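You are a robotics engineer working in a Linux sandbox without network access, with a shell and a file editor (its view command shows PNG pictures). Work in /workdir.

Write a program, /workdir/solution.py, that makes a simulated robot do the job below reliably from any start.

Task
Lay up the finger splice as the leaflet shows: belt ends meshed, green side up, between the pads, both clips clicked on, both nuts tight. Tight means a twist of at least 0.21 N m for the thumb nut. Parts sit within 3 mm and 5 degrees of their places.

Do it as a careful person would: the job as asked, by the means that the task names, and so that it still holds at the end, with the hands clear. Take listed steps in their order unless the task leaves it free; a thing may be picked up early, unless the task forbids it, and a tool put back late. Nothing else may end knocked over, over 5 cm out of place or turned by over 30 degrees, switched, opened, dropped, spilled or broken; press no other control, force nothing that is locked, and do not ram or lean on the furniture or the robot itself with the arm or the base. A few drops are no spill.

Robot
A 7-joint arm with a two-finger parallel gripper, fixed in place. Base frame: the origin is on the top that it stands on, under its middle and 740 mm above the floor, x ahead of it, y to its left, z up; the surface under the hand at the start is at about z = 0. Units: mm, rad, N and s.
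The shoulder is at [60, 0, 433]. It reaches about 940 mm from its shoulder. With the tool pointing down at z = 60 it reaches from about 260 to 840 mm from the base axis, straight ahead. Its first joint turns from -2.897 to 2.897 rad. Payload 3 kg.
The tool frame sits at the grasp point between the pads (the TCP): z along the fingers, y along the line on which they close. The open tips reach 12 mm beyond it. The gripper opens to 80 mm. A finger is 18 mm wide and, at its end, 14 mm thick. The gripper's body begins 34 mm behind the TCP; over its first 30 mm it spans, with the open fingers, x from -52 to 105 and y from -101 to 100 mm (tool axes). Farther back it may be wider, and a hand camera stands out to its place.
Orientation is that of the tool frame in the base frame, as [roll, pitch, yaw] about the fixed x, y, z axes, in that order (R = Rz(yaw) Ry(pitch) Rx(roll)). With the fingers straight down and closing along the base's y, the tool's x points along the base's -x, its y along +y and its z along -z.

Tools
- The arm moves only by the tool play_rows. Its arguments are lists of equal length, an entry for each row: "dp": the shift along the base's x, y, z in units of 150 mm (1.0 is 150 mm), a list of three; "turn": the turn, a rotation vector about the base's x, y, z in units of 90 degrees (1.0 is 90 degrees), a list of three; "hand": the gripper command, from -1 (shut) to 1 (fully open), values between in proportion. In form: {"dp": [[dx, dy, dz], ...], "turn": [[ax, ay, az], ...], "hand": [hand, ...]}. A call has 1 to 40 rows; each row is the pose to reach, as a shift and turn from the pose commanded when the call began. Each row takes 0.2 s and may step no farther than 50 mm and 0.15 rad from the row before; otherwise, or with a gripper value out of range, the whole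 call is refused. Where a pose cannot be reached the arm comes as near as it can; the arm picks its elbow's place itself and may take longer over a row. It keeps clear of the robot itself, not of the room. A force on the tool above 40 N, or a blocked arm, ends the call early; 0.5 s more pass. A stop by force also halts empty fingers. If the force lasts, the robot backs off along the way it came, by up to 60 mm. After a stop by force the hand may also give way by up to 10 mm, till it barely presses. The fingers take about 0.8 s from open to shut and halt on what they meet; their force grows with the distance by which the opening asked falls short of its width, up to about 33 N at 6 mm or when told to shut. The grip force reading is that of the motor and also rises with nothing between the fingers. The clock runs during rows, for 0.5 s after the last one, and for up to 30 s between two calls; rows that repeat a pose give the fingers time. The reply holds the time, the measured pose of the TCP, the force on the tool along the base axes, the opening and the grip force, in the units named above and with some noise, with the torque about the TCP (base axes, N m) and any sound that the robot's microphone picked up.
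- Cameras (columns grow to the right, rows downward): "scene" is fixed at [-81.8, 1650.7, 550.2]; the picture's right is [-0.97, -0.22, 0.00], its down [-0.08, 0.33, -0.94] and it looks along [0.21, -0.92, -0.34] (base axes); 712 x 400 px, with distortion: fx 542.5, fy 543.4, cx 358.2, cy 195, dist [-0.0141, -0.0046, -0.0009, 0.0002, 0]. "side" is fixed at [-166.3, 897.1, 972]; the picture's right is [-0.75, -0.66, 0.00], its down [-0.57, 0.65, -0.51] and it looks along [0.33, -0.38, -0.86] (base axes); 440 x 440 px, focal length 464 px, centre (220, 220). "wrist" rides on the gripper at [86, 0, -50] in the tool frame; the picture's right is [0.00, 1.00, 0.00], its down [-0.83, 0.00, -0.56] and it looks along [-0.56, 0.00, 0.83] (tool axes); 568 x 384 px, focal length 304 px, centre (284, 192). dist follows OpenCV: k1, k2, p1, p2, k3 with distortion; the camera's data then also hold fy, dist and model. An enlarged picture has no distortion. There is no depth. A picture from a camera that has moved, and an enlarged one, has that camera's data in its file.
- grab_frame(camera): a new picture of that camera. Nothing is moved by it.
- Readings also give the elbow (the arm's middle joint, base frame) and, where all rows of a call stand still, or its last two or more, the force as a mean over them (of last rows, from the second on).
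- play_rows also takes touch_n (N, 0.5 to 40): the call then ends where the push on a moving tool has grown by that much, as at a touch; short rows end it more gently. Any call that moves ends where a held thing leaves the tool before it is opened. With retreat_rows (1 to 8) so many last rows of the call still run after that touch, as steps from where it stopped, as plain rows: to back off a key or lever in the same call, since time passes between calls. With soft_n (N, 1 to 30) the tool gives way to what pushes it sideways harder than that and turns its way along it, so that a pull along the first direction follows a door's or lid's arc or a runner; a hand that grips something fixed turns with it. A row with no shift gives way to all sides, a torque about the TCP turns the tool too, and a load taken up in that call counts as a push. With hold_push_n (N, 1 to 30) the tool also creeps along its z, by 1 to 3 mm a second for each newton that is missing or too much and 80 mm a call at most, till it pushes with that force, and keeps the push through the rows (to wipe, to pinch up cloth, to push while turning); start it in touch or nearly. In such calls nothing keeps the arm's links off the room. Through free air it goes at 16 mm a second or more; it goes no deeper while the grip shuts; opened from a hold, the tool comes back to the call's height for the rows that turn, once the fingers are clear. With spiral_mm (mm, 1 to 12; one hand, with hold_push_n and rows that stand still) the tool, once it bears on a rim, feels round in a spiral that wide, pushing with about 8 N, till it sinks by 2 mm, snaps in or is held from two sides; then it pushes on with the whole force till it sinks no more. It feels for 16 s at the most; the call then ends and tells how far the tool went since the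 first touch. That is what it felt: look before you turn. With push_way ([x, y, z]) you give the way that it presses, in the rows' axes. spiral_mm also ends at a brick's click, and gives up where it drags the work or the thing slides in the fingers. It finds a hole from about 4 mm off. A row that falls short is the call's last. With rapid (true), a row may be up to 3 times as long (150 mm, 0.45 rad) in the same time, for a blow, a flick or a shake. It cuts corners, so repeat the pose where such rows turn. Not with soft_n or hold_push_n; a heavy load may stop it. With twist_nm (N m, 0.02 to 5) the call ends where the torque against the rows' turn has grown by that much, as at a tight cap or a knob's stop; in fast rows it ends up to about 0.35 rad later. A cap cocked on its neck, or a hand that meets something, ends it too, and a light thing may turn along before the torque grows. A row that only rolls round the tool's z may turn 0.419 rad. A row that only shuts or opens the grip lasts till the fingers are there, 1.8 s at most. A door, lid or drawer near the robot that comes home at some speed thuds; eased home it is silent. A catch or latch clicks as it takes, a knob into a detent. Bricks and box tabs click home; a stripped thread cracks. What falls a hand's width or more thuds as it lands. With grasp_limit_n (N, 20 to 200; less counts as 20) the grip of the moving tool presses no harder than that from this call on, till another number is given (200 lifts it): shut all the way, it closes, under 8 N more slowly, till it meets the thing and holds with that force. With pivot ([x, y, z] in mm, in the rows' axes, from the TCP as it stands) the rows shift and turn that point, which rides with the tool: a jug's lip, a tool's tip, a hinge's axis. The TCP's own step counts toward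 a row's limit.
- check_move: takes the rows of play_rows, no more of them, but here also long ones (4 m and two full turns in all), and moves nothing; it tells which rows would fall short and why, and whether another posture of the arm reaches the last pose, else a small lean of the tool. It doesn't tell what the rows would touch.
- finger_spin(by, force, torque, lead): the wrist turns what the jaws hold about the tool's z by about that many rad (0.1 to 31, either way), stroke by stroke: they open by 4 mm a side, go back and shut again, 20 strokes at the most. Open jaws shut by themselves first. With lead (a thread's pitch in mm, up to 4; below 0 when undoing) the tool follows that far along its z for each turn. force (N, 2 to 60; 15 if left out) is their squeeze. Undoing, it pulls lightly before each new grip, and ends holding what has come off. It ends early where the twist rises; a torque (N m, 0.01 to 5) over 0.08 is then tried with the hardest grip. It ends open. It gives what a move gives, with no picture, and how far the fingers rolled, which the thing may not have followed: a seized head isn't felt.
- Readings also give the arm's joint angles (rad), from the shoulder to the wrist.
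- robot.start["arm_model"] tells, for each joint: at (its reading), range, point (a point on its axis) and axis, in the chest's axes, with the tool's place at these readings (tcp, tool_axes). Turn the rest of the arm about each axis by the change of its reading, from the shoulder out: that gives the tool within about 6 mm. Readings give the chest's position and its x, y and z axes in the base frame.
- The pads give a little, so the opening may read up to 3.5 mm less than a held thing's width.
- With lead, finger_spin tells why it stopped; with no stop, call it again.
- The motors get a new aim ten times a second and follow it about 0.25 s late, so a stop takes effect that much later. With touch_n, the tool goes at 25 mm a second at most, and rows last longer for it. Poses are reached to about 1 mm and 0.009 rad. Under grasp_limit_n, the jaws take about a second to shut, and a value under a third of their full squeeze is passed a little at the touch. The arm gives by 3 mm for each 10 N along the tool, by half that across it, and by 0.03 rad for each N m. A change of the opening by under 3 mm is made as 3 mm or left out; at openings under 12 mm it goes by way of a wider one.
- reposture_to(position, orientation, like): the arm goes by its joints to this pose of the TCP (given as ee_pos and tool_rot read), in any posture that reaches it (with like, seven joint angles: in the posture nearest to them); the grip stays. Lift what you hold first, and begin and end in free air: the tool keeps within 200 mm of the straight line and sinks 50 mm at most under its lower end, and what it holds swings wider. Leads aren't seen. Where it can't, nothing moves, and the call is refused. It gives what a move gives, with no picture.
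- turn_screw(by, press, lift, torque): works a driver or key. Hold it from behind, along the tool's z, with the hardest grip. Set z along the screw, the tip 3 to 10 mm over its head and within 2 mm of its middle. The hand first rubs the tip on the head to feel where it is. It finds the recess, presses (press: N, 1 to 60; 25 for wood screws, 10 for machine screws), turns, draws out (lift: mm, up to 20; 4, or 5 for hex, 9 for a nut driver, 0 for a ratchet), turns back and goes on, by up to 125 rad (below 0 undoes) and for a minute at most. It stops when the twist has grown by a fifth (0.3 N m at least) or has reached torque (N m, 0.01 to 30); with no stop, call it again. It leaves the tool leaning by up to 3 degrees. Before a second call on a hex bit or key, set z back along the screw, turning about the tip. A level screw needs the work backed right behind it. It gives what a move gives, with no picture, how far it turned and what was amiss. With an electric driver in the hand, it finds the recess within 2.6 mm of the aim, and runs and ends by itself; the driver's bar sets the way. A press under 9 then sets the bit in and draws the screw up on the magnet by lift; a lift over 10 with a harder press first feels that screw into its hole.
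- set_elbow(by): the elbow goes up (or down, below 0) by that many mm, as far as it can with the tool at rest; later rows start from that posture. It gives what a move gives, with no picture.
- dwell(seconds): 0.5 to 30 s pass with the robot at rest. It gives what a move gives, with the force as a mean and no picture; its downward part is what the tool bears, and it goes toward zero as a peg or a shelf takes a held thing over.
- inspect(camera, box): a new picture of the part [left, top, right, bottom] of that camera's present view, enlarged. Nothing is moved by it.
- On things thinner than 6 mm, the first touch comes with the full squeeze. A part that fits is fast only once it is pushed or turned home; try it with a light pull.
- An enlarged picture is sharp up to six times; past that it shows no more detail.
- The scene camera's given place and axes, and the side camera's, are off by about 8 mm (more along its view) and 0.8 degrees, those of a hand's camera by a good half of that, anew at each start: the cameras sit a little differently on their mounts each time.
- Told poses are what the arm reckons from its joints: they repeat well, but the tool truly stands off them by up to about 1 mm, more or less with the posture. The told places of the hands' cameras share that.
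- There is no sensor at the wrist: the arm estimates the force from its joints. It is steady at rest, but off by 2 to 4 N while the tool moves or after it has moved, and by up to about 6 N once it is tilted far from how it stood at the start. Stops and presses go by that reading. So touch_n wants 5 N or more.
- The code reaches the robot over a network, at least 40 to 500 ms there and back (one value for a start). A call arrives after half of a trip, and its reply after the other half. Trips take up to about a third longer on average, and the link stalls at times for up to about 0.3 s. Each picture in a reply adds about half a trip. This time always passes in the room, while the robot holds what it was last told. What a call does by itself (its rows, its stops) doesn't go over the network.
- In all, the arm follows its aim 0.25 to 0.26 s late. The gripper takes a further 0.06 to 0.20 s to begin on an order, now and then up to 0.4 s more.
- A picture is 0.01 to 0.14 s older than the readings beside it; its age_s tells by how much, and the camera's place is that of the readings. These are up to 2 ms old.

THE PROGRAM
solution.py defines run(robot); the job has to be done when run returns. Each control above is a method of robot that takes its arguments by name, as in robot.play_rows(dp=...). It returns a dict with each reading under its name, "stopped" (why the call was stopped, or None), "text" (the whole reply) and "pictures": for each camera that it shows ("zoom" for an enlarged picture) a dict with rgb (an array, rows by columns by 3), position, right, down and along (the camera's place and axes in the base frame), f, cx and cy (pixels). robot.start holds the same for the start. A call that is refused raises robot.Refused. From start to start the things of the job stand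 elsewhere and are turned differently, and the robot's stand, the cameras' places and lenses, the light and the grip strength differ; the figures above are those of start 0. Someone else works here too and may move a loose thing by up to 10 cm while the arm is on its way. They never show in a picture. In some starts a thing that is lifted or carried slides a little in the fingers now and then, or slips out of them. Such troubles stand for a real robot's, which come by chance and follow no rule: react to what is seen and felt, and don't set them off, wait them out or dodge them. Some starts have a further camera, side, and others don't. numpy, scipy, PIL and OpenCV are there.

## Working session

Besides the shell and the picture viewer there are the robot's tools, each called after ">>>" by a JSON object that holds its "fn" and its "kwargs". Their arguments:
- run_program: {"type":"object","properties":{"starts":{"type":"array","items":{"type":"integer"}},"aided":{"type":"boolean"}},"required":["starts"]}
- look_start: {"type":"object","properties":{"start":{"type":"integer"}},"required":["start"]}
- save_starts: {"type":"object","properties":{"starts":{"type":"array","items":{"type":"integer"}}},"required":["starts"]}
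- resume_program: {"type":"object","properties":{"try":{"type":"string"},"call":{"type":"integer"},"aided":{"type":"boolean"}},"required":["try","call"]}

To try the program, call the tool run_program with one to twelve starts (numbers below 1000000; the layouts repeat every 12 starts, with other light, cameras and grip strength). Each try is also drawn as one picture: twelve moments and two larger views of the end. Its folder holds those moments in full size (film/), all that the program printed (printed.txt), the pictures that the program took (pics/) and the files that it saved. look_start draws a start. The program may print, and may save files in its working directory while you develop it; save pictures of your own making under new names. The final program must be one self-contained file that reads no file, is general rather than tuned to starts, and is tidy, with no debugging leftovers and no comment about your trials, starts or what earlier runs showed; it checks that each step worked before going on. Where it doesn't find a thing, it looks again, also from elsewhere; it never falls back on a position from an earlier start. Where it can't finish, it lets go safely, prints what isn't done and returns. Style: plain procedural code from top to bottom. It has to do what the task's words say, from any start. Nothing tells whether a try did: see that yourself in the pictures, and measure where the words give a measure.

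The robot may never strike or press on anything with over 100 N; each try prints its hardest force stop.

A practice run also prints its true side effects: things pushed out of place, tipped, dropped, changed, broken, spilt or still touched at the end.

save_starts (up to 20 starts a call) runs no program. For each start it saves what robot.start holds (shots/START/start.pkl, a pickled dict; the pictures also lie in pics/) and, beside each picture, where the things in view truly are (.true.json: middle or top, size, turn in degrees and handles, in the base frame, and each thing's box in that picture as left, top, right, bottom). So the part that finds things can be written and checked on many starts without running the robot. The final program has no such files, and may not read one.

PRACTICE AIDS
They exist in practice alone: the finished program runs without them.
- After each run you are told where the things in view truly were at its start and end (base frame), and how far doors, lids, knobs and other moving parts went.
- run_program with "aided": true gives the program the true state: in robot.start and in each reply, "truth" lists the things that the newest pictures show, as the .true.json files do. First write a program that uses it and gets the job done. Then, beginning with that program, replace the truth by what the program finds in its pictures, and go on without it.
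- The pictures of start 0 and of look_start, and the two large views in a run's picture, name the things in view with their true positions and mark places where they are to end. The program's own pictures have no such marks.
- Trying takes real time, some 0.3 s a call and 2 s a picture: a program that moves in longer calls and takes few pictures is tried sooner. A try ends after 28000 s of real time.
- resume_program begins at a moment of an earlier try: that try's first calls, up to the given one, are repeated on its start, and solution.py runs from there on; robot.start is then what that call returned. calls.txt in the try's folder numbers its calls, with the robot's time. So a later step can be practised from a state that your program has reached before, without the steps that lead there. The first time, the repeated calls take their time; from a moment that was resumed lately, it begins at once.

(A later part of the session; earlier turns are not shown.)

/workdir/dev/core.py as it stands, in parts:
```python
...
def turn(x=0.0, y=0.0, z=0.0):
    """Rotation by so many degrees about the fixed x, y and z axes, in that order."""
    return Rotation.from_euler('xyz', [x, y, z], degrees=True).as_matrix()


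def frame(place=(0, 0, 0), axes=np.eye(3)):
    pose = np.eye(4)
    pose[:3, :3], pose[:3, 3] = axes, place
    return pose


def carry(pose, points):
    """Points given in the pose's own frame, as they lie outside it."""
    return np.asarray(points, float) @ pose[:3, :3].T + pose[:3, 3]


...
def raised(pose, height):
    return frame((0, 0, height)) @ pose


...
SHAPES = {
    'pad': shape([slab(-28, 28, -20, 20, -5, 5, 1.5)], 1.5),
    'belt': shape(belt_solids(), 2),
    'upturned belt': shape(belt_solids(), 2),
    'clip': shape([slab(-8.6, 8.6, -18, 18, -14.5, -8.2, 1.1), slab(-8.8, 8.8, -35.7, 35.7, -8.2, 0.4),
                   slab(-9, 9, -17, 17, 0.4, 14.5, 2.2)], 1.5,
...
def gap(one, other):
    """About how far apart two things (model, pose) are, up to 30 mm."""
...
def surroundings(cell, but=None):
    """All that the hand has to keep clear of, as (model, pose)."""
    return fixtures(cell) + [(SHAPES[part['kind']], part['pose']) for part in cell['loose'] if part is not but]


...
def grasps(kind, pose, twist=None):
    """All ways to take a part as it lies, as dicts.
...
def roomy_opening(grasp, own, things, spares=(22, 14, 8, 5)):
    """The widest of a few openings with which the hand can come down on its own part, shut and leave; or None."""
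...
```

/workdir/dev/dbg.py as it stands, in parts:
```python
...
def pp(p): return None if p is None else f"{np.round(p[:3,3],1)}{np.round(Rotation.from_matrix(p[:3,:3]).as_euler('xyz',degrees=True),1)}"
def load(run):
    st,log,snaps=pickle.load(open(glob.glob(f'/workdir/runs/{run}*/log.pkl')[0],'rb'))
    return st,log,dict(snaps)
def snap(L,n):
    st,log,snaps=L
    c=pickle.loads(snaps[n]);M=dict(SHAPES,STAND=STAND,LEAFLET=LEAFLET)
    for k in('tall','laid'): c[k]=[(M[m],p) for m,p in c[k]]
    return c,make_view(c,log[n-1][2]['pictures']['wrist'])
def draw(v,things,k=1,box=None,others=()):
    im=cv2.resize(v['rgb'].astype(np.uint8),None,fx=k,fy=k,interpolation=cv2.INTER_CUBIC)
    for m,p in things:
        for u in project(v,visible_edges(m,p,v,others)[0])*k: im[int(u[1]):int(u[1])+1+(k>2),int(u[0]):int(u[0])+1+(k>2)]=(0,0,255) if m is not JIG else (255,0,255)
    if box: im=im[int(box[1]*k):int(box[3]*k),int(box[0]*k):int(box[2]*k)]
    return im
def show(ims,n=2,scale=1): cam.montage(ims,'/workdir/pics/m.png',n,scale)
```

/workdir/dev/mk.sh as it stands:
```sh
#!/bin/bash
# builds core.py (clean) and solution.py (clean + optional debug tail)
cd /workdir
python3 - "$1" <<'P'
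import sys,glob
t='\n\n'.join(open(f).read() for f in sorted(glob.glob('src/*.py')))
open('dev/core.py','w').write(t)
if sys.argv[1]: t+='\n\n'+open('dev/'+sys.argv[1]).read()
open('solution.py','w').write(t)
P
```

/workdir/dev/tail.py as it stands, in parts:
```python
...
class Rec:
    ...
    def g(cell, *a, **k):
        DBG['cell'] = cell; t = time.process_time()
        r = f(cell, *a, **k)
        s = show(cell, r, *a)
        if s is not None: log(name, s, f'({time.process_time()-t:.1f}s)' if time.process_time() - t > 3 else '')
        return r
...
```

```bash
cd /workdir; cat src/c_arm.py src/d_survey.py; ls runs | tail -20; cat dev/tail.py
```

```text
# ---------------------------------------------------------------- the arm

SHOULDER = np.array([60.0, 0.0, 433.0])
DOWN = np.diag([-1.0, 1.0, -1.0])
# The wrist's yaw counts from here, so that no move turns it through its end stop.
LEAST_YAW = -125
WRIST_SWINGS = np.array([frame(axes=turn(z=swing)) for swing in sorted(range(-56, 57, 14), key=abs)])
# Shut fingers whose opening reads less than this hold nothing.
EMPTY = 2.5


class Slipped(Exception):
    """The held part has left the fingers, near the place given."""


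def heading(yaw, pitch=0.0):
    """Tool axes with the camera looking towards yaw; a positive pitch leans the fingers that way too."""
    return turn(y=-pitch, z=yaw) @ DOWN


def backed(tool, length):
    """The tool pose drawn back along its fingers."""
    return tool @ frame((0, 0, -length))


def polar(tool):
    """A tool pose as the arm feels it: radius, azimuth, height, two leans and the wrist's yaw."""
    flat = tool[:2, 3] - SHOULDER[:2]
    axes = turn(z=-bearing(flat)) @ tool[:3, :3] @ DOWN
    tilt = np.arccos(np.clip(axes[2, 2], -1, 1))
    lean = np.cross((0, 0, 1), axes[:, 2]) / np.sinc(tilt / np.pi)
    yaw = bearing(Rotation.from_rotvec(-lean).apply(axes[:, 0]))
    return np.array([norm(flat), bearing(flat), tool[2, 3], lean[0], lean[1], (yaw - LEAST_YAW) % 360 + LEAST_YAW])


def from_polar(values):
    radius, azimuth, height, lean_x, lean_y, yaw = values
    axes = Rotation.from_rotvec((lean_x, lean_y, 0)).as_matrix() @ heading(yaw)
    return frame(SHOULDER * (1, 1, 0), turn(z=azimuth)) @ frame((radius, 0, height), axes)


def wind_up(tool):
    """By how many degrees the wrist is turned from the middle of its range."""
    return abs(polar(tool)[5] - 45)


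def wrist_poses(tool):
    """Where the wrist may stand: mostly towards the shoulder, but the arm may swing it round the tool either way."""
    poses = tool @ frame(axes=turn(z=bearing(carry(inv(tool), SHOULDER)))) @ WRIST_SWINGS
    return [pose for pose in poses if norm(carry(pose, WRIST_MIDDLE) - SHOULDER) < 720]


def strain(tool):
    """How awkward a tool pose is for the arm; infinite where the wrist is out of reach or may meet the bench."""
    local = carry(inv(tool), SHOULDER)
    wrist = (WRIST_MIDDLE[2] - local[2], norm(local[:2]) - WRIST_MIDDLE[0])
    stretch = norm(wrist)
    if not 235 < stretch < 719:
        return np.inf
    bend = bearing(wrist) - np.degrees(np.arccos((stretch ** 2 + 393 ** 2 - 327 ** 2) / (2 * 393 * stretch))) - 12
    height = min(carry(pose, WRIST['corners'])[:, 2].min() for pose in wrist_poses(tool))
    if bend < -29 or height < 10:
        return np.inf
    return np.maximum(0, [(stretch - 700) / 6, (-15 - bend) / 8, (wind_up(tool) - 115) / 30, (40 - height) / 10]).sum()


def note(cell, reply):
    """Keeps a reply's readings."""
    cell['tool'] = frame(reply['ee_pos'], Rotation.from_euler('xyz', reply['tool_rot']).as_matrix())
    cell['opening'], cell['reply'] = reply['grip_width'], reply
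    return reply


def spaced(keys, length, angle=0.13):
    """Poses on straight lines through the keys, in steps no greater than this."""
    poses = []
    for start, end in zip(keys, keys[1:]):
        step = offset(end, start)
        count = max(1, int(np.ceil(max(norm(step[:3]) / length, norm(step[3:]) / angle))))
        poses += [nudge(start, step * (k + 1) / count) for k in range(count)]
    return poses


def as_rows(cell, poses):
    """These poses as the arguments of play_rows."""
    steps = np.array([offset(pose, cell['aim']) for pose in poses])
    for before, step in zip(steps, steps[1:]):
        if norm(step[3:] - before[3:]) > np.pi:
            step[3:] *= 1 - 2 * np.pi / norm(step[3:])
    return dict(dp=(steps[:, :3] / 150).tolist(), turn=(steps[:, 3:] / (np.pi / 2)).tolist(),
                hand=[cell['hand']] * len(poses))


def move(cell, keys, length=40.0, **options):
    """Moves the tool through these poses, so many mm to a row. Tells whether it went all the way unstopped.

    Rows count from the commanded pose, which no reply tells. So cell['aim'] keeps track of it: after a stop it
    lies on the rows' line, and what error creeps in is taken out bit by bit with the measured pose.
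    """
    poses = spaced([cell['aim']] + keys + keys[-1:], length)
    while poses:
        batch, poses, before = poses[:24], poses[24:], cell['tool']
        reply = note(cell, cell['robot'].play_rows(**as_rows(cell, batch), **options))
        error = offset(cell['tool'], batch[-1])
        if reply['stopped'] or norm(error[:3]) > 6 or norm(error[3:]) > 0.06:
            nearest = min(spaced([cell['aim']] + batch, 0.3), key=lambda pose: apart(pose, cell['tool']))
            cell['aim'] = nearest if apart(nearest, cell['tool']) < 4 else cell['tool']
            check_grip(cell, before)
            return False
        cell['aim'] = nudge(batch[-1], 0.25 * error)
        check_grip(cell, before)
    return True


def check_grip(cell, before):
    """Raises Slipped if the part went during the last move, or had gone before it."""
    just_now = 'left the tool' in str(cell['reply']['stopped'])
    if cell['held'] and (just_now or cell['opening'] < EMPTY):
        cell['held'] = None
        raise Slipped((cell['tool'] if just_now else before)[:3, 3])


def set_opening(cell, opening):
    """The opening that the fingers take from the next move on."""
    cell['hand'] = float(np.clip(opening / 40 - 1, -1, 1))


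def work_fingers(cell, opening):
    set_opening(cell, opening)
    note(cell, cell['robot'].play_rows(**as_rows(cell, [cell['aim']] * 5)))


def reposture(cell, tool):
    """Goes to a pose in free air by the joints, which also brings the elbow back on top. Tells whether it could."""
    _, azimuth, _, _, _, yaw = polar(tool)
    like = [np.radians(azimuth), 0.0, 0.0, 2.1, 0.0, 1.2, -np.radians(yaw)]
    before, orientation = cell['tool'], Rotation.from_matrix(tool[:3, :3]).as_euler('xyz').tolist()
    try:
        reply = cell['robot'].reposture_to(position=tool[:3, 3].tolist(), orientation=orientation, like=like)
    except cell['robot'].Refused:
        return False
    note(cell, reply)
    cell['aim'] = cell['tool'] if reply['stopped'] else tool
    check_grip(cell, before)
    return True


def look(cell):
    return make_view(cell, cell['robot'].grab_frame(camera='wrist')['pictures']['wrist'])


# ---------------------------------------------------------------- keeping clear

def gap(one, other):
    """About how far apart two things (model, pose) are, up to 30 mm."""
    least = 30.0
    for (model, pose), (solid, place) in ((one, other), (other, one)):
        points = carry(inv(place) @ pose, model['points'])
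        for corners, planes in zip(solid['solids'], solid['faces']):
            near = points[((points > corners.min(0) - least) & (points < corners.max(0) + least)).all(1)]
            if len(near):
                least = min(least, distance([planes], near).min())
    return least


def is_clear(thing, things, margin):
    """Whether a thing keeps this far from the bench and the others; from the tall ones it keeps farther."""
    model, pose = thing
    if carry(pose, model['corners'])[:, 2].min() < min(margin, 1.0):
        return False
    for other, place in things:
        between = norm(carry(pose, model['middle']) - carry(place, other['middle'])) - model['radius'] - other['radius']
        if between < 30 and gap(thing, (other, place)) < (12 if other is LEAFLET else 5 if other is STAND else margin):
            return False
    return True


def wrist_is_clear(poses, things):
    """Whether the wrist, standing in any of these ways, is clear of the things; the arm itself minds its stand."""
    return all(is_clear((WRIST, pose), [thing for thing in things if thing[0] is not STAND], 4) for pose in poses)


def surroundings(cell, but=None):
    """All that the hand has to keep clear of, as (model, pose)."""
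    return fixtures(cell) + [(SHAPES[part['kind']], part['pose']) for part in cell['loose'] if part is not but]


def route(start, goal, height):
    """Key poses of a way that rises to this height, swings round the shoulder and sinks to the goal."""
    first, last = polar(start), polar(goal)
    swing = np.abs(last - first)[[1, 5]].max()
    for end in (first, last):
        end[2] = max(end[2], height)
        end[0] = max(end[0], 300) if swing > 15 else end[0]
    count = 1 + int(max(swing / 20, norm(start[:3, 3] - goal[:3, 3]) / 120))
    return [from_polar(first + (last - first) * k / count) for k in range(count + 1)] + [goal]


def clear_route(cell, goal):
    """The lowest way to the goal that is clear for the hand with what it holds, or None."""
    things = surroundings(cell)
    moving = [(hand_shape(round(cell['opening'])), np.eye(4))]
    moving += [(SHAPES[cell['held']['kind']], cell['held']['pose'])] if cell['held'] else []
    for height in (0, 80, 100, 120, 150, 200, 260, 330):
        keys = route(cell['aim'], goal, height)
        tools = keys[:1] + spaced(keys[:-1], 20, 0.2)
        if all(is_clear((model, tool @ pose), things, 8) for tool in tools for model, pose in moving):
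            return keys
    return None


def travel(cell, goal):
    """Goes to the goal by a clear way. Tells whether it got there."""
    keys = clear_route(cell, goal)
    return keys is not None and move(cell, keys, 20 if cell['held'] else 40)


def in_reach(cell, above, tool):
    """Whether the arm, as it stands now, can travel to the one pose and go on to the other."""
    keys = clear_route(cell, above)
    return keys is not None and 'fall short' not in cell['robot'].check_move(**as_rows(cell, keys + [tool]))['text']


def rise(cell):
    """Goes up to a pose that the arm reaches whichever way its wrist is turned."""
    _, azimuth, _, _, _, yaw = polar(cell['aim'])
    if not travel(cell, from_polar((480, azimuth, 370, 0, -0.4, np.clip(yaw, -100, 190)))):
        move(cell, [raised(cell['aim'], 120)])


def tidy_arm(cell):
    """Where the elbow has swung out or the wrist has flipped over, takes the usual posture. Tells whether it did."""
    elbow = turn(z=-polar(cell['tool'])[1]) @ (cell['reply']['elbow'] - SHOULDER)
    if abs(elbow[1]) < 110 and abs(cell['reply']['joint angles'][4]) < 1.6:
        return False
    rise(cell)
    _, azimuth, _, _, _, yaw = polar(cell['aim'])
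    return reposture(cell, from_polar((450, azimuth, 400, 0, 0, np.clip(yaw, -100, 190))))
# ---------------------------------------------------------------- getting to know the cell

def high_pose(cell, azimuth, radius=270, pitch=-17):
    """The tool pose in which the camera looks out from high up along an azimuth."""
    camera = SHOULDER * (1, 1, 0) + turn(z=azimuth) @ (radius, 0, 670)
    axes = heading(azimuth, pitch)
    return frame(camera - axes @ cell['mount'][:3, 3], axes)


def high_view(cell, *where):
    """A picture from such a pose, with the fingers shut out of the way."""
    set_opening(cell, 0)
    if not reposture(cell, high_pose(cell, *where)):
        move(cell, route(cell['aim'], high_pose(cell, *where), 0))
    return look(cell)


def come_free(cell, side):
    """Takes the usual posture high over the bench. An arm that is hooked round its stand first swings on past it."""
    _, azimuth, height, _, _, yaw = polar(cell['aim'])
    set_opening(cell, 0)
    move(cell, [raised(cell['aim'], max(0, 420 - height))])
    for swing in range(0, 151, 25):
        if any(reposture(cell, high_pose(cell, side * goal)) for goal in (64, -22, -65)):
            return
        move(cell, [from_polar((480, azimuth + side * swing, 420, 0, 0, yaw * (1 - swing / 150)))])
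    raise RuntimeError('the arm found no way over the bench')


def aimed_at(cell, target, yaw, pitch, away):
    """The tool pose that has the target in the middle of the picture, so far away."""
    axes = heading(yaw, pitch)
    return frame(target - axes @ carry(cell['mount'], (0, 0, away)), axes)


def solve_mount(cell, told_mount, sightings):
    """How the camera truly sits on the hand, and where the jig stands, from the jig's pose in several views."""
    def misfit(values):
        mount, jig = nudge(told_mount, values[:6]), nudge(cell['jig'], values[6:])
        errors = [offset(tool @ mount @ seen, jig) / (1, 1, 1, 0.012, 0.012, 0.003) * 700 / norm(seen[:3, 3])
                  for tool, seen in sightings]
        return np.r_[np.ravel(errors), values[:6] / (8, 8, 10, 0.01, 0.01, 0.01), jig[2] / (0.003, 0.003, np.inf, 0.6)]

    values = least_squares(misfit, np.zeros(12), x_scale='jac', loss='soft_l1', f_scale=2).x
    cell['mount'], cell['jig'] = nudge(told_mount, values[:6]), nudge(cell['jig'], values[6:])


def sight_jig(cell, view, spans):
    """The jig's pose before the camera, with the tool's pose; nothing if the picture doesn't bear it out."""
    for span in spans:
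        pose = scan(JIG, cell['jig'], view, span, cell['tall'])
        pose, support = fit(JIG, pose, [view], (10, 10, 10, 0.02, 0.02, 0.02), (5, 4, 3, 2, 2), cell['tall'])
        if support > 0.6:
            return [(view['tool'], inv(view['pose']) @ pose)]
    return []


def calibrate(cell):
    """Views the jig from several sides and distances, to correct the told place of the camera."""
    told_mount, sightings = cell['mount'], []
    for x, y, yaw, pitch, away in ((0, 0, 0, -30, 420), (0, 30, 90, -10, 300), (-40, 0, 150, 10, 260),
                                   (60, 0, 90, -25, 170), (0, -30, -80, -30, 330), (-50, 0, -90, 5, 170),
                                   (0, 0, 0, 0, 200)):
        tool = aimed_at(cell, carry(cell['jig'], (x, y, 25)), bearing(cell['jig'][:, 0]) + yaw, pitch, away)
        if strain(tool) < 2 and is_clear((hand_shape(0), tool), fixtures(cell), 15) and travel(cell, tool):
            view = look(cell)
            sightings += sight_jig(cell, view, (24, 12, 40) if len(sightings) < 3 else (8, 16))
            solve_mount(cell, told_mount, sightings)
            cell['views'] += [view] if away > 250 else []
    if len(sightings) < 3:
        raise RuntimeError('the jig could not be measured')
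    for view in cell['views']:
        view['pose'] = view['tool'] @ cell['mount']


def place_leaflet(cell):
    leaflet = find_leaflet(cell, cell['views'])
    if leaflet is not None:
        cell['tall'] = [(STAND, np.eye(4)), (LEAFLET, leaflet)]


def list_parts(cell, kind, views):
    """Adds the parts of one kind that these views show to the loose ones. Tells whether there were any."""
    found = distinct(kind, [sighting for view in views for sighting in spot_parts(cell, view, kind)])
    if not found and kind == 'belt':
        found = distinct(kind, [sighting for view in views for sighting in spot_parts(cell, view, 'upturned belt')])
    cell['loose'] += [dict(kind=kind, pose=pose) for _, pose in found[:cell['wanted'].count(kind)]]
    return bool(found)


def survey(cell):
    """Finds the jig, the leaflet and the loose parts, and calibrates the camera."""
    side = 1 if cell['tool'][1, 3] > 0 else -1
    come_free(cell, side)
    cell['views'] = [high_view(cell, side * azimuth) for azimuth in (64, 21, -22, -65)]
    jig = find_jig(cell['views'])
    if jig is None:
        cell['views'] += [high_view(cell, side * azimuth, 330, -27) for azimuth in (-100, -45, 0, 45, 100)]
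        jig = find_jig(cell['views'])
    if jig is None:
        raise RuntimeError('the jig was not found')
    cell['jig'], cell['white'] = jig, bench_colour(cell['views'])
    place_leaflet(cell)
    calibrate(cell)
    place_leaflet(cell)
    # The steps count the side of the jig that faces the leaflet as its back.
    if any(model is LEAFLET and carry(inv(cell['jig']), pose[:3, 3])[1] > 0 for model, pose in cell['tall']):
        cell['jig'] = cell['jig'] @ frame(axes=turn(z=180))
    for kind in dict.fromkeys(cell['wanted']):
        list_parts(cell, kind, cell['views'])
    # What lies close to the jig is taken first, while the jig is still low.
    cell['loose'].sort(key=lambda part: spacing(part['pose'], cell['jig']))
055_start165
055_start166
055_start167
056_start157
057_start158
066_start1209
066_start1225
066_start1266
066_start1271
066_start1284
066_start1307
066_start1318
066_start1322
066_start1336
066_start1344
066_start1351
066_start1353
067_start1307
068_start158
tmp
import pickle, time, sys, traceback, warnings; warnings.filterwarnings("ignore", "Gimbal")
np.set_printoptions(precision=2, suppress=True, linewidth=220)
U = np.r_[1, 1, 1, 57.3, 57.3, 57.3]
DBG = dict(lines=[], log=[], t=0, cell=None, snaps=[])
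def log(*a):
    s = ' '.join(f'{x:.2f}' if isinstance(x, float) else str(x) for x in a)
    s = ' | '.join(l for l in s.split('\n') if not l.startswith(('chest', 'elbow', 'joint', 'tool_rot', 'time')))
    DBG['lines'].append(f"[{len(DBG['log'])} {DBG['t']:.0f}s] " + s)
def pp(p):
    return None if p is None else f"{np.round(p[:3,3],1)}{np.round(Rotation.from_matrix(p[:3,:3]).as_euler('xyz',degrees=True),1)}"
class Rec:
    def __init__(self, robot):
        self.robot, self.start, self.Refused = robot, robot.start, robot.Refused
    def __getattr__(self, name):
        def call(**kw):
            try: r = getattr(self.robot, name)(**kw)
            except self.Refused as e:
                log('REFUSED', name, e); DBG['log'].append((name, kw, str(e))); raise
            DBG['log'].append((name, kw, r)); DBG['t'] = r.get('time', DBG['t'])
            if name == 'grab_frame' and DBG['cell']:
                c = DBG['cell']; DBG['snaps'].append((len(DBG['log']), pickle.dumps(light(c))))
            extra = [l for l in r['text'].split('\n') if not l.startswith(('time', 'ee_pos', 'tool_rot', 'ft_', 'grip_', 'grasp_', 'joint', 'elbow', 'chest', 'taken', 'every row', 'mean force', 'stops so far'))]
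            if r['stopped'] or extra: log('  !', name, ' / '.join(extra).replace('the force on the tool changed by as much as was asked; the commanded pose now lies on the row', 'TOUCH').replace("'s line, as far along as the tool got", '')[:300], r.get('ft_force', ''))
            return r
        return call
def light(c):
    names = {id(m): k for k, m in dict(SHAPES, STAND=STAND, LEAFLET=LEAFLET).items()}
    d = {k: v for k, v in c.items() if k not in ('robot', 'views', 'reply')}
    for k in ('tall', 'laid'): d[k] = [(names[id(m)], p) for m, p in d[k]]
    d['loose'] = [{k: v for k, v in p.items() if k != 'views'} for p in d['loose']]
    return d
def trace(name, show):
    f = globals()[name]
    def g(cell, *a, **k):
        DBG['cell'] = cell; t = time.process_time()
        r = f(cell, *a, **k)
        s = show(cell, r, *a)
        if s is not None: log(name, s, f'({time.process_time()-t:.1f}s)' if time.process_time() - t > 3 else '')
        return r
    globals()[name] = g
trace('note', lambda c, r, *a: None)
trace('survey', lambda c, r: f"jig {pp(c['jig'])} mount {pp(c['mount'])} " + ' '.join(f"{p['kind']}{pp(p['pose'])}" for p in c['loose']))
trace('choose_grasp', lambda c, r, part, *a: f"{part['kind']} " + (f"polar {polar(r['tool'])*[1,1,1,57.3,57.3,1]} w {r['width']} open {r['opening']} cost {r['cost']:.1f} final {r['final']}" if r else 'None'))
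trace('look_again', lambda c, r, part: f"{r} {pp(part['pose'])}")
trace('travel', lambda c, r, g: None if r else f"FAILED to {pp(g)} at {pp(c['tool'])}")
trace('grip', lambda c, r, *a: f"{r} opening {c['opening']} held {pp(c['held']['pose']) if c['held'] else ''}")
trace('check_hold', lambda c, r, v: f"{r} {pp(c['held']['pose'])} sup {fit(SQUEEZED_PAD[c['held']['width']] if c['held']['kind'] == 'pad' else SHAPES[c['held']['kind']], v['tool'] @ c['held']['pose'], [v], (.01,)*3+(1e-4,)*3, (2,))[1]:.2f}")
trace('lower', lambda c, r, t, h: f"{c['held']['kind']} {r:.1f} {offset(c['tool'], t) * U}")
trace('is_seated', lambda c, r, *a: f"{r}")
trace('tidy_arm', lambda c, r: 'done' if r else None)
trace('press_clip', lambda c, r, h: f"{r} z {c['tool'][2, 3]:.1f}")
trace('find_near', lambda c, r, k, p, s: f"{k} near {p} -> " + (f"{pp(r['pose'])} in jig {pp(inv(c['jig']) @ r['pose'])} off {np.array(off_seat(c, r, s))}" if r else 'None'))
trace('set_down', lambda c, r, *a: pp(c['loose'][0]['pose']) if c['loose'] else '')
trace('resists_twist', lambda c, r: f'{r}')
trace('search', lambda c, r, k: k)
trace('fit_part', lambda c, r, k, s: f'=========== {k} done')
_fit_part = fit_part
def fit_part(cell, kind, seat):
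    pickle.dump(light(cell), open(f"cell_{len(cell['laid'])}.pkl", 'wb'))
    log('STEP', len(cell['laid']), kind)
    return _fit_part(cell, kind, seat)
QUICK = False
if QUICK:
    def run_nut_down(cell, height):
        cell['held'] = None; return True
    _is_seated = is_seated
    def is_seated(cell, kind, seat): return kind == 'nut' or _is_seated(cell, kind, seat)
DROPS = False
if DROPS:
    # practice only: opens the fingers at a random moment of some carries
    _move, _grip = move, grip
    def grip(cell, part, grasp):
        r = _grip(cell, part, grasp)
        rng = DBG.setdefault('rng', np.random.default_rng(int(abs(cell['jig'][0, 3]) * 1000)))
        n = DBG.setdefault('drops', {}); k = len(cell['laid'])
        DBG['drop'] = rng.uniform(0, 1) if r and grasp['final'] and n.get(k, 0) < 1 else None
        return r
    def move(cell, keys, *a, **k):
        if cell['held'] and DBG.get('drop') is not None and not k and len(keys) > 2:
            P = spaced([cell['aim']] + keys, 5)
            near = [i for i, p in enumerate(P) if norm(p[:2, 3] - P[-1][:2, 3]) < 150]
            if norm(P[-1][:2, 3] - cell['jig'][:2, 3]) < 140:
                i = near[int(DBG['drop'] * len(near))]; DBG['drop'] = None; DBG['drops'][len(cell['laid'])] = 1
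                _move(cell, P[:i + 1][::-1][::8][::-1])
                w = cell['held']['width']; h, cell['held'] = cell['held'], None
                log('FORCED DROP at', pp(inv(cell['jig']) @ cell['tool'] @ h['pose']))
                work_fingers(cell, w + 20); work_fingers(cell, 0); cell['held'] = h
                return _move(cell, [cell['aim']])
        return _move(cell, keys, *a, **k)
RESUME = None
if RESUME:
    def survey(cell):
        c = pickle.load(open(RESUME, 'rb')); M = dict(SHAPES, STAND=STAND, LEAFLET=LEAFLET)
        for k in ('tall', 'laid'): c[k] = [(M[m], p) for m, p in c[k]]
        cell.update(c); cell['views'] = []
        STEPS[:] = STEPS[len(cell['laid']):]
    def spare_places(cell): return cell['spare']
real_run = run
def run(robot):
    try:
        real_run(Rec(robot))
    except Exception:
        log(traceback.format_exc()); print(traceback.format_exc()[-600:])
    finally:
        open('trace.txt', 'w').write('\n'.join(DBG['lines']) + '\n')
        pickle.dump((robot.start, DBG['log'], DBG['snaps']), open('log.pkl', 'wb'))
trace('slide_free', lambda c, r, p: f"{pp(p['pose'])} tool {pp(c['tool'])}")
```

```bash
cd /workdir; dev/mk.sh tail.py; head -c 2500 runs/067_start1307/trace.txt; echo; grep -n "" runs/066_start1307/trace.txt | sed -n 15,45p | cut -c1-260
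cat > /tmp/t1.py <<'E'
import sys; sys.path.insert(0,'/workdir/dev')
from dbg import *
L=load('066_start1307')
print(sorted(L[2]))
ims=[]
for n in sorted(L[2]):
    if 70<n<84:
        c,v=snap(L,n)
        P=frame((632,-248,12.5),turn(-36.5,0.5,-89.6))
        ims.append(draw(v,[(SHAPES['belt'],P)],1.4))
show(ims[:4],2)
E
python3 /tmp/t1.py
```

```text
[0 0s] STEP 2 belt
[1 0s] choose_grasp belt polar [621.06 -22.93  46.     0.     0.   -66.77] w 40 open 45 cost 0.0 final True 
[3 151s] look_again True [ 629.2 -249.3    2.4][ -0.    0.  -89.5] 
[3 151s] choose_grasp belt None (27.0s)
[7 187s] find_near belt near [ 629.19 -249.34    2.44] -> [ 631.9 -248.5   12.2][-36.5   0.5 -89.6] in jig [182.1 -19.7  12.3][-36.5   0.6 -89.8] off [346.63  28.95] (6.9s)
[7 187s] choose_grasp belt None (23.3s)
[7 187s] slide_free [ 631.9 -248.5   12.2][-36.5   0.5 -89.6] tool [ 656.6 -160.9  210.5][-179.7  -18.   156.2] 
[11 222s] find_near belt near [ 631.94 -248.54   12.18] -> [ 632.1 -248.4   12.1][-36.4   0.7 -89.5] in jig [182.3 -19.5  12.2][-36.4   0.8 -89.7] off [346.64  29.21] (6.8s)
[11 222s] choose_grasp belt None (23.1s)
[11 222s] slide_free [ 632.1 -248.4   12.1][-36.4   0.7 -89.5] tool [ 659.  -160.4  210.2][-179.9  -17.9  156.6] 
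[15 258s] find_near belt near [ 632.08 -248.42   12.1 ] -> [ 632.1 -248.3   12.4][-36.4   0.4 -89.6] in jig [182.3 -19.4  12.5][-36.4   0.5 -89.8] off [346.82  28.66] (7.3s)
[15 258s] choose_grasp belt None (24.2s)
[15 258s] slide_free [ 632.1 -248.3   12.4][-36.4   0.4 -89.6] tool [ 659.1 -159.6  210.2][-179.9  -17.9  156.5] 
[19 293s] find_near belt near [ 632.07 -248.29   12.36] -> [ 631.8 -248.4   13.2][-36.6   0.4 -89.6] in jig [182.  -19.5  13.3][-36.6   0.5 -89.8] off [346.46  27.92] (7.2s)
[19 293s] choose_grasp belt None (23.8s)
[19 293s] slide_free [ 631.8 -248.4   13.2][-36.6   0.4 -89.6] tool [ 658.5 -159.4  210.8][-179.9  -17.9  156.6] 
[23 328s] find_near belt near [ 631.78 -248.4    13.21] -> [ 632.2 -248.8   12.6][-36.5   0.8 -89.5] in jig [182.4 -19.9  12.7][-36.5   0.9 -89.7] off [346.77  28.75] (6.7s)
[23 328s] choose_grasp belt None (22.7s)
[23 328s] slide_free [ 632.2 -248.8   12.6][-36.5   0.8 -89.5] tool [ 659.  -160.3  210.2][-179.9  -17.9  156.6] 
[27 364s] find_near belt near [ 632.21 -248.82   12.62] -> [ 632.3 -248.7   11.9][-36.4   1.1 -89.5] in jig [182.5 -19.8  12. ][-36.3   1.2 -89.6] off [346.81  29.72] (6.6s)
[27 364s] choose_grasp belt None (22.6s)
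[27 364s] slide_free [ 632.3 -248.7   11.9][-36.4   1.1 -89.5] tool [ 659.5 -159.9  210.1][-179.9  -17.9  156.6] 
[31 399s] find_near belt near [ 632.3  -248.71   11.88] -> [ 631.5 -248.6   14.7][-36.9  -0.3 -89.7] in jig [181.7 -19.7  14.8][-36.9  -0.2 -89.9] off [346.29  26.6 ] (6.6s)
[31 399s] choose_grasp belt None (22.9s)
[31 399s] slide_free [ 631.5 -248.6   14.7][-36.9  -0.3 -89.7] tool [ 659.1 -1
15:[48 102s] grip True opening 39.1 held [ 6.6 -0.   6.2][179.9  -0.1   0.1] 
16:[50 104s] check_hold True [5.9 0.2 6.3][180.   -0.2   0.1] sup 0.96 
17:[54 111s] check_hold True [6.  0.2 6.4][179.9  -0.2   0.1] sup 0.97 
18:[55 115s] lower belt 0.1 [ 0.   -0.14  0.13  0.1  -0.17  0.05] 
19:[59 121s] is_seated True 
20:[59 121s] fit_part =========== belt done 
21:[59 121s] STEP 2 belt
22:[60 121s] choose_grasp belt polar [727.94 -14.9   22.29  -0.09   0.04  11.6 ] w 40 open 62 cost 0.0 final True 
23:[62 125s] look_again True [ 758.1 -187.1   16.3][  0.1  -0.2 176.7] 
24:[65 132s] grip True opening 39.1 held [6.4 0.  5.8][180.   -0.1  -0.1] 
25:[67 134s] check_hold True [6.3 0.2 8.6][179.9  -0.2  -0.1] sup 0.97 
26:[69 138s]   ! play_rows stopped in row 18: the held thing left the tool; the commanded pose is now the measured one [-1.0, -1.2, 0.2]
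27:[73 146s] find_near belt near [ 572.4 -238.9   86. ] -> [ 632.2 -248.1   12.5][-36.8   0.4 -89.5] in jig [182.4 -19.2  12.6][-36.8   0.5 -89.7] off [346.79  28.62] (8.1s)
28:[74 146s] choose_grasp belt polar [640.06 -26.55  13.2    0.    -0.   -32.88] w 40 open 80 cost 19.0 final False (18.4s)
29:[76 176s] look_again True [ 632.1 -248.2   12.8][-36.8   0.1 -89.7] 
30:[79 183s] grip True opening 14.9 held [42.3 29.4 11.9][ 180.    -0.2 -150.9] 
31:[80 185s]   ! play_rows stopped in row 3: the force on the tool passed its limit at 46 N (the readings are from after the stop); the commanded pose is now the measured one [3.3, -2.6, -0.3]
32:[86 199s] set_down [467.6 -44.4   2.2][ 0.  0. -0.] 
33:[87 199s] choose_grasp belt polar [404.02  -6.31  13.2    0.     0.     6.27] w 40 open 62 cost 0.0 final True 
34:[89 202s] look_again True [492.2 -74.    2.5][ 0.  -0.  33.1] 
35:[90 202s] choose_grasp belt polar [434.13 -10.25  13.25   0.03  -0.02  43.35] w 40 open 62 cost 0.0 final True 
36:[92 205s] look_again False [492.2 -74.    2.5][ 0.  -0.  33.1] 
37:[126 285s] find_near belt near [492.24 -73.95   2.51] -> [487.  -67.5  19.1][-90.6  -0.1  29.1] in jig [ 37.7 161.8  19.5][-90.5  -0.2  28.9] off [240.85  31.96] (15.0s)
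38:[127 285s] choose_grasp belt polar [427.53  -9.48  23.6   -0.41  -0.48  38.6 ] w 5 open 27 cost 12.0 final False 
39:[129 300s] look_again True [487.  -67.3  19.3][-90.6   0.   29. ] 
40:[132 306s] grip True opening 4.7 held [-5.8  0.1  4.5][ 89.9   0.1 179.9] 
41:[139 321s] set_down [469.3 -44.1   2.7][ 0.   0.  60.1] 
42:[141 328s] tidy_arm done 
43:[142 328s] choose_grasp belt polar [409.31  -6.91  13.2    0.     0.    67.04] w 40 open 62 cost 0.0 final True 
44:[144 332s] look_again True [485.7 -53.5   2.5][-0.  -0.  59.6] 
45:[145 332s] choose_grasp belt polar [426.76  -7.9   13.23   0.02  -0.01  67.5 ] w 40 open 62 cost 0.0 final True 
[4, 6, 8, 10, 12, 14, 16, 18, 21, 23, 25, 28, 33, 37, 42, 45, 50, 54, 59, 62, 67, 71, 73, 76, 89, 92, 94, 96, 98, 100, 102, 104, 107, 109, 111, 113, 115, 117, 119, 121, 124, 126, 129, 144, 147, 152, 156, 158, 161, 168, 170, 173, 176, 181, 185, 190, 194, 201, 203, 207, 212, 217, 219, 225, 228, 243, 259, 272, 277, 281, 288, 293, 298, 303, 308, 312, 317, 322, 327, 330, 338, 340, 343, 349, 351, 354, 359, 363, 365, 388, 391, 405, 410, 414, 437]
```

View /workdir/pics/m.png

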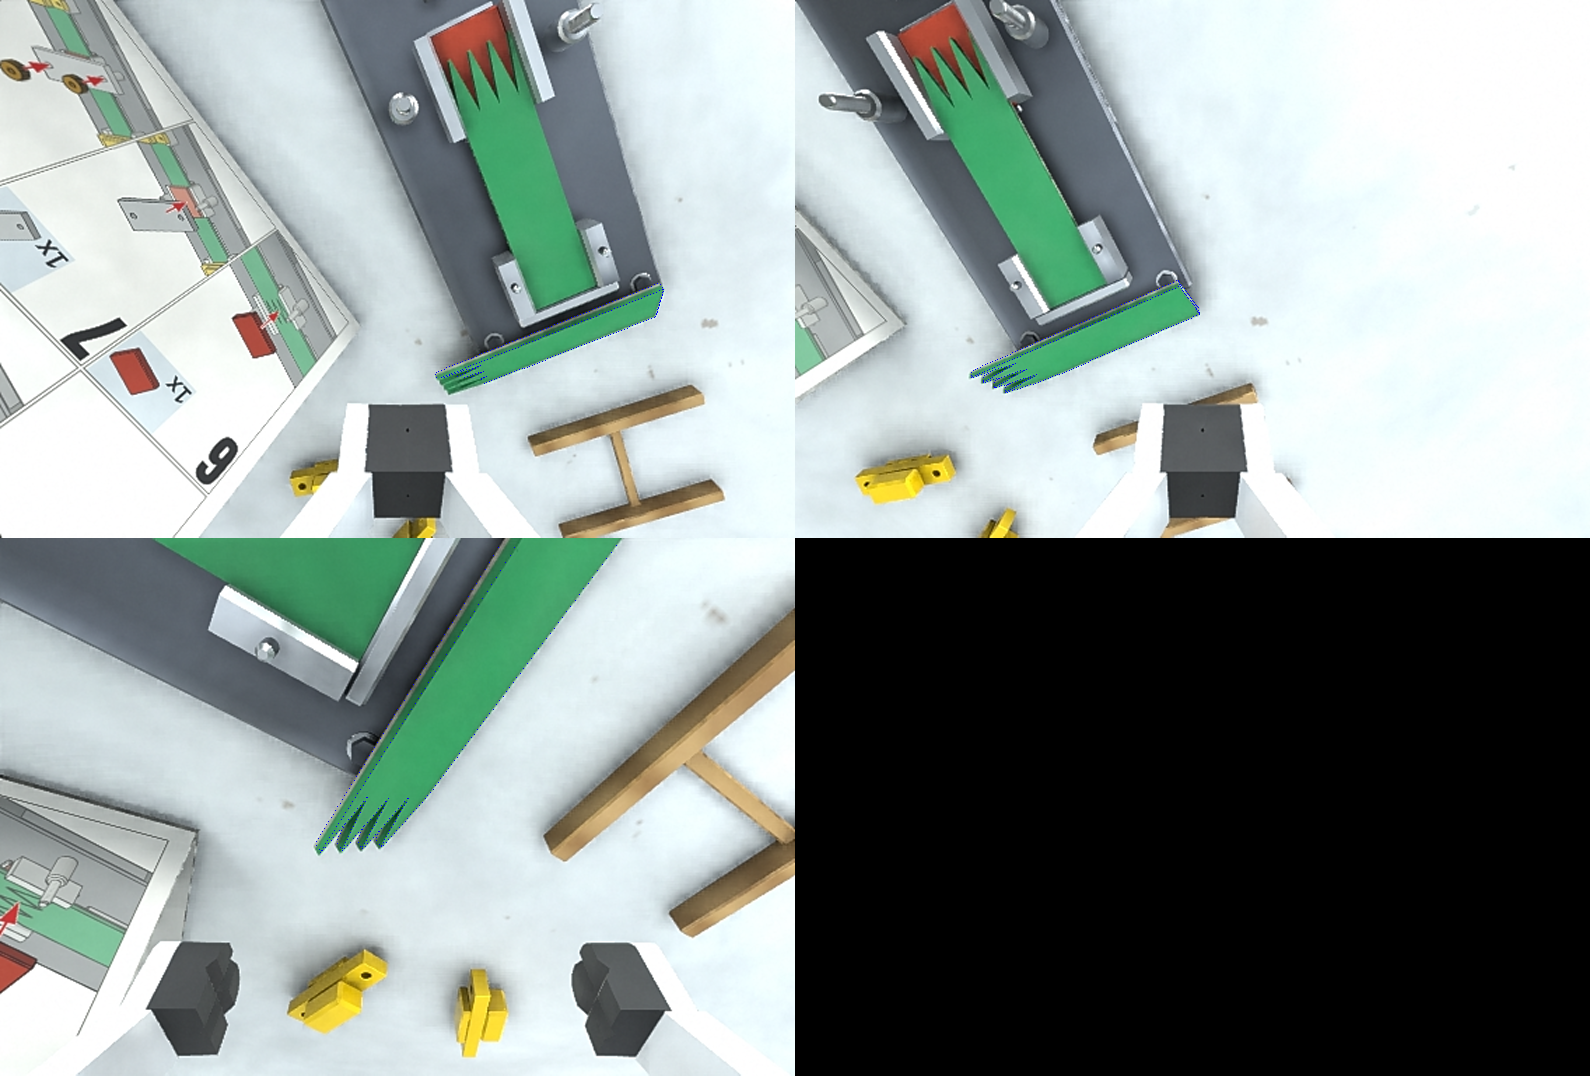

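```bash
cd /workdir; cat > /tmp/t2.py <<'E'
import sys; sys.path.insert(0,'/workdir/dev')
from dbg import *
import inspect
print(inspect.getsource(levelled)); print(inspect.getsource(underside)); print(inspect.getsource(fixtures))
L=load('066_start1307')
c,v=snap(L,73)
P=frame((632,-248.3,12.5),turn(-36.5,0.5,-89.6))
part=dict(kind='belt',pose=P)
things=surroundings(c,part)
print([pp(t[1]) for t in things])
kind='belt';pose=P
gaps=[min(0.5, gap((SHAPES[kind], raised(pose, 2.5)), thing)) for thing in things]
print(gaps)
top = np.r_[pose[:2, 3], carry(pose, SHAPES[kind]['corners'])[:, 2].max()]
print(top)
for length, way in itertools.product((25, 50), range(0, 360, 30)):
    shifts = [frame(turn(z=way) @ (far, 0, 0)) for far in range(length, 0, -10)]
    ok=all(gap((SHAPES[kind], raised(shift @ pose, 2.5)), thing) >= least for thing, least in zip(things, gaps) for shift in shifts)
    later = sorted(grasps(kind, shifts[1] @ pose), key=lambda grasp: grasp['cost'])[:10]
    print(length,way,ok,[ (round(g['cost'],1),roomy_opening(g,(SHAPES[kind],g['pose']),things,(14,))) for g in later[:4]] if ok else '')
E
python3 /tmp/t2.py
```

```text
def levelled(kind, pose):
    """The pose of a part if it settled on its nearest side, as low as it reaches now."""
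    upright = 2 if 'belt' in kind else np.abs(pose[2, :3]).argmax()
    settle = Rotation.align_vectors([(0, 0, 1)], [pose[:3, upright] * np.copysign(1, pose[2, upright])])[0]
    level = nudge(pose, np.r_[0, 0, 0, settle.as_rotvec()])
    return raised(level, underside(kind, pose) - underside(kind, level))

def underside(kind, pose):
    return carry(pose, SHAPES[kind]['corners'])[:, 2].min()

def fixtures(cell):
    """All that stays where it is, as (model, pose)."""
    return [(JIG, cell['jig'])] + cell['tall'] + cell['laid']

['[ 449.8 -229.5   -0.1][-0.1  0.   0.2]', '[0. 0. 0.][0. 0. 0.]', '[ 373.8 -494.1    0.3][-0.1  0.   8.7]', '[ 449.8 -229.4   20.9][-0.1  0.   0.2]', '[ 515.8 -229.2   28.4][   0.1   -0.  -179.8]', '[ 233.4 -296.3    9. ][-0.  -0.   3.1]', '[269.5 -24.9   6. ][ 0.   0.1 71.6]', '[ 674.4 -433.2   14.5][  0.   -0.  167.2]', '[ 766.3 -412.8    9. ][-174.6   90.  -144.8]', '[  63.9 -332.8    5. ][  0.   -0.  171.4]', '[   3.6 -228.7    9. ][0.  0.  0.8]']
[0.5, 0.5, 0.5, 0.5, 0.5, 0.5, 0.5, 0.5, 0.5, 0.5, 0.5]
[ 632.   -248.3    27.09]
25 0 True [(np.float64(0.8), None), (np.float64(0.8), None), (np.float64(1.2), None), (np.float64(1.4), None)]
25 30 True [(np.float64(0.7), None), (np.float64(0.7), None), (np.float64(0.8), None), (np.float64(0.8), None)]
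25 60 True [(np.float64(0.2), None), (np.float64(0.2), None), (np.float64(0.4), None), (np.float64(0.4), None)]
25 90 True [(np.float64(0.0), None), (np.float64(0.0), None), (np.float64(0.4), None), (np.float64(0.4), None)]
25 120 False 
25 150 False 
25 180 False 
25 210 False 
25 240 False 
25 270 True [(np.float64(0.4), None), (np.float64(0.4), None), (np.float64(0.5), None), (np.float64(0.5), None)]
25 300 True [(np.float64(0.8), None), (np.float64(0.8), None), (np.float64(0.9), None), (np.float64(0.9), None)]
25 330 True [(np.float64(0.8), None), (np.float64(0.8), None), (np.float64(1.2), None), (np.float64(1.4), None)]
50 0 True [(np.float64(2.5), None), (np.float64(2.5), None), (np.float64(2.8), None), (np.float64(2.8), None)]
50 30 True [(np.float64(1.9), None), (np.float64(1.9), None), (np.float64(2.1), None), (np.float64(2.4), None)]
50 60 True [(np.float64(0.7), None), (np.float64(0.7), None), (np.float64(0.8), None), (np.float64(0.8), None)]
50 90 True [(np.float64(0.0), None), (np.float64(0.0), None), (np.float64(0.4), None), (np.float64(0.4), None)]
50 120 False 
50 150 False 
50 180 False 
50 210 False 
50 240 False 
50 270 True [(np.float64(0.8), None), (np.float64(0.8), None), (np.float64(1.1), None), (np.float64(1.1), None)]
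50 300 True [(np.float64(1.7), None), (np.float64(1.7), None), (np.float64(2.1), None), (np.float64(2.4), None)]
50 330 True [(np.float64(2.5), None), (np.float64(2.5), None), (np.float64(2.6), None), (np.float64(2.8), None)]
```

```bash
cd /workdir; grep -l "slide_free" runs/*/trace.txt | head -20; grep -h -B3 -A3 "slide_free" runs/056_start157/trace.txt | cut -c1-230 | head -20; cat dev/sub.py; ls runs/056_start157; head -3 runs/056_start157/calls.txt
```

```text
runs/038_start100/trace.txt
runs/039_start11/trace.txt
runs/050_start151/trace.txt
runs/055_start158/trace.txt
runs/055_start163/trace.txt
runs/055_start165/trace.txt
runs/055_start166/trace.txt
runs/057_start158/trace.txt
runs/067_start1307/trace.txt
def sub(p,*pairs):
    p='/workdir/'+p
    t=open(p).read()
    for a,b in zip(pairs[::2],pairs[1::2]):
        assert t.count(a)==1,(p,a,t.count(a))
        t=t.replace(a,b)
    open(p,'w').write(t)
calls.txt
cell_2.pkl
film
film.png
log.pkl
pics
printed.txt
solution.py
trace.txt
1 1.6 s play_rows
2 4.3 s reposture_to
3 5.5 s reposture_to
```

```bash
cd /workdir; for r in 039_start11 055_start158 055_start163 055_start165 055_start166 057_start158 068_start158; do echo == $r; grep -B2 -A2 "slide_free" runs/$r/trace.txt | cut -c1-220 | head -14; done
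```

```text
== 039_start11
[12 952s]   ! play_rows stopped in row 8: TOUCH [0.2, -2.2, 0.1]
[14 954s]   ! play_rows stopped in row 3: TOUCH [-1.4, -0.2, 7.5]
[15 956s] slide_free [ 395.5 -144.8   26.3][180.    7.6   4.9] tool [ 395.8 -191.7  103.8][ 179.9    0.  -179.9] 
[19 960s] find_near nut near [ 395.49 -144.76   26.34] -> [ 396.1 -194.3   24.9][180.    2.8 -68.7] in jig [-53.7  36.8  24.6][-180.     2.9  -68.8] off [54.81 55.87] 
[19 960s] choose_grasp nut None (78.6s)
[23 996s]   ! play_rows stopped in row 7: TOUCH [0.7, 0.3, 2.8]
[26 1003s] slide_free [ 396.1 -144.3   24.9][180.    2.8 -68.7] tool [ 396.2 -144.6  103.6][-180.    -0.1 -179.7] 
[30 1007s] find_near nut near [ 396.1  -144.31   24.93] -> [ 396.3 -184.7   25. ][180.    2.  -49.3] in jig [-53.4  46.4  24.6][-180.     2.   -49.4] off [53.4  55.65] 
[30 1007s] choose_grasp nut None (71.5s)
[34 1043s]   ! play_rows stopped in row 7: TOUCH [2.0, -1.2, 0.3]
[36 1046s]   ! play_rows stopped in row 4: TOUCH [0.5, 2.3, 6.5]
[37 1048s] slide_free [ 408.8 -163.    25. ][180.    2.  -49.3] tool [ 399.4 -178.9  103.9][179.8   0.3 179.9] 
[41 1052s] find_near nut near [ 408.82 -163.01   24.95] -> [ 397.4 -182.    29.1][-180.    17.   -40.5] in jig [-52.3  49.1  28.8][-180.    17.   -40.7] off [51.88 54.84] 
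[41 1052s] choose_grasp nut None (79.8s)
== 055_start158
[385 836s] find_near nut near [503.8  93.8 119.8] -> [543.6 -17.7   8.5][180.    3.6 -57.1] in jig [ -77.7 -167.2    8.4][-180.     3.5 -102.1] off [142.34  72.38] 
[385 836s] choose_grasp nut None (57.2s)
[385 836s] slide_free [543.6 -17.7   8.5][180.    3.6 -57.1] tool [475.7 180.  216.4][-179.8  -17.8 -168.2] 
[389 873s] find_near nut near [543.55 -17.71   8.49] -> [544.  -17.6   8.6][180.    2.4  69.3] in jig [ -77.3 -167.4    8.6][180.    2.4  24.3] off [142.13  71.91] 
[390 873s] choose_grasp nut polar [209.86 -36.17  17.47   4.18  14.41 163.82] w 29.5 open 52 cost 1.4 final False 
--
[418 938s] STEP 8 nut
[418 938s] choose_grasp nut None (60.3s)
[418 938s] slide_free [544.  -17.6   8.6][180.    2.4  69.3] tool [514.5 121.8 147.5][ 179.7   -1.2 -135. ] 
[422 975s] find_near nut near [543.95 -17.6    8.63] -> [543.8 -17.2   8.2][180.    0.   93.7] in jig [ -77.2 -167.     8.1][180.    0.   48.7] off [228.37  71.83] 
[422 975s] choose_grasp nut None (62.1s)
[422 975s] slide_free [543.8 -17.2   8.2][180.    0.   93.7] tool [453.9 -23.7 216.5][179.9 -17.9 -92. ] 
[426 1010s] find_near nut near [543.76 -17.2    8.21] -> [543.6 -17.1   7.6][180.    0.  142.6] in jig [ -77.2 -166.8    7.6][180.    0.   97.6] off [228.18  72.4 ] 
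[426 1010s] choose_grasp nut None (60.1s)
== 055_start163
[371 742s] choose_grasp nut None (7.6s)
[375 760s]   ! play_rows stopped in row 8: TOUCH [0.8, 0.1, 0.8]
[378 767s] slide_free [348.9 306.3  12. ][   0.    46.7 -120.4] tool [348.7 305.9  97.8][-179.9    0.1 -179.9] 
[380 774s] tidy_arm done 
[384 781s] find_near nut near [348.86 306.3   11.99] -> [326.2 332.3   8.3][ -0.   0. 129.] in jig [-118.4  -96.4    8.8][ 0.1  0.1 38.9] off [127.86  53.38] 
== 055_start165
[391 830s] choose_grasp plate None (21.8s)
[395 868s]   ! play_rows stopped in row 7: TOUCH [3.0, 0.5, 0.0]
[398 874s] slide_free [ 408.1 -355.1    5.4][-180.     0.   -93.1] tool [ 407.7 -354.6   81.1][-179.8    0.   179.9] 
[402 880s] find_near plate near [ 408.14 -355.06    5.44] -> [ 408.6 -355.3    6.3][-180.    0.  -93.] in jig [ -41.7 -125.1    6.3][179.9   0.2 -93.1] off [223.26  40.61] (28.7s)
[403 880s] choose_grasp plate polar [497.72 -45.54  14.94   0.    -0.    42.53] w 50 open 72 cost 0.0 final True 
== 055_start166
[389 799s] choose_grasp plate None (21.4s)
[393 836s]   ! play_rows stopped in row 7: TOUCH [3.1, 0.0, 0.6]
[396 841s] slide_free [531.6  31.2   6. ][-180.     0.   141.4] tool [531.6  31.1  80.5][-180.     0.  -149.6] 
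[400 847s] find_near plate near [531.64  31.24   5.96] -> [530.9  32.5   5. ][ -0.    0.  -38.6] in jig [ -51.4 -122.     5.3][ -0.1   0.2 -83.7] off [202.19  41.55] (19.6s)
[401 847s] choose_grasp plate polar [472.04   3.94  14.    -0.     0.    47.49] w 50 open 72 cost 0.0 final True 
== 057_start158
[4 1010s] choose_grasp nut None (62.8s)
[8 1047s]   ! play_rows stopped in row 6: TOUCH [1.6, 0.1, 3.4]
[11 1053s] slide_free [531.1   4.4   8.2][180.    2.2  73.4] tool [528.2   9.   89.3][-180.   -24.9  -59.9] 
[13 1058s] tidy_arm done 
[17 1064s] find_near nut near [531.14   4.42   8.19] -> [543.2 -16.6   8.9][180.    0.   30.5] in jig [ -77.1 -166.2    8.8][180.   -0.  -14.4] off [227.62  71.16] 
[17 1064s] choose_grasp nut None (61.0s)
[21 1100s]   ! play_rows stopped in row 6: TOUCH [0.0, -0.5, 3.2]
[24 1106s] slide_free [530.7   5.    8.9][180.    0.   30.5] tool [528.3   9.1  90. ][179.9 -25.2 -60. ] 
[28 1111s] find_near nut near [530.72   5.02   8.89] -> [543.4 -16.4   8.4][180.    0.   65.1] in jig [ -76.8 -166.2    8.3][180.    0.   20.1] off [227.52  71.68] 
[28 1111s] choose_grasp nut None (64.0s)
[32 1148s]   ! play_rows stopped in row 5: TOUCH [0.5, 0.2, 2.6]
[35 1153s] slide_free [530.9   5.2   8.4][180.    0.   65.1] tool [528.    9.6  88.9][180.  -25.1 -59.9] 
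[39 1159s] find_near nut near [530.93   5.23   8.37] -> [541.1 -13.4   8.3][180.    0.   46.6] in jig [ -76.4 -162.4    8.2][180.   -0.    1.6] off [223.84  71.78] 
[40 1159s] choose_grasp nut polar [480.06  -1.38  17.76 -25.17 -16.32 122.95] w 29.5 open 60 cost 6.5 final False (32.1s)
== 068_start158
```

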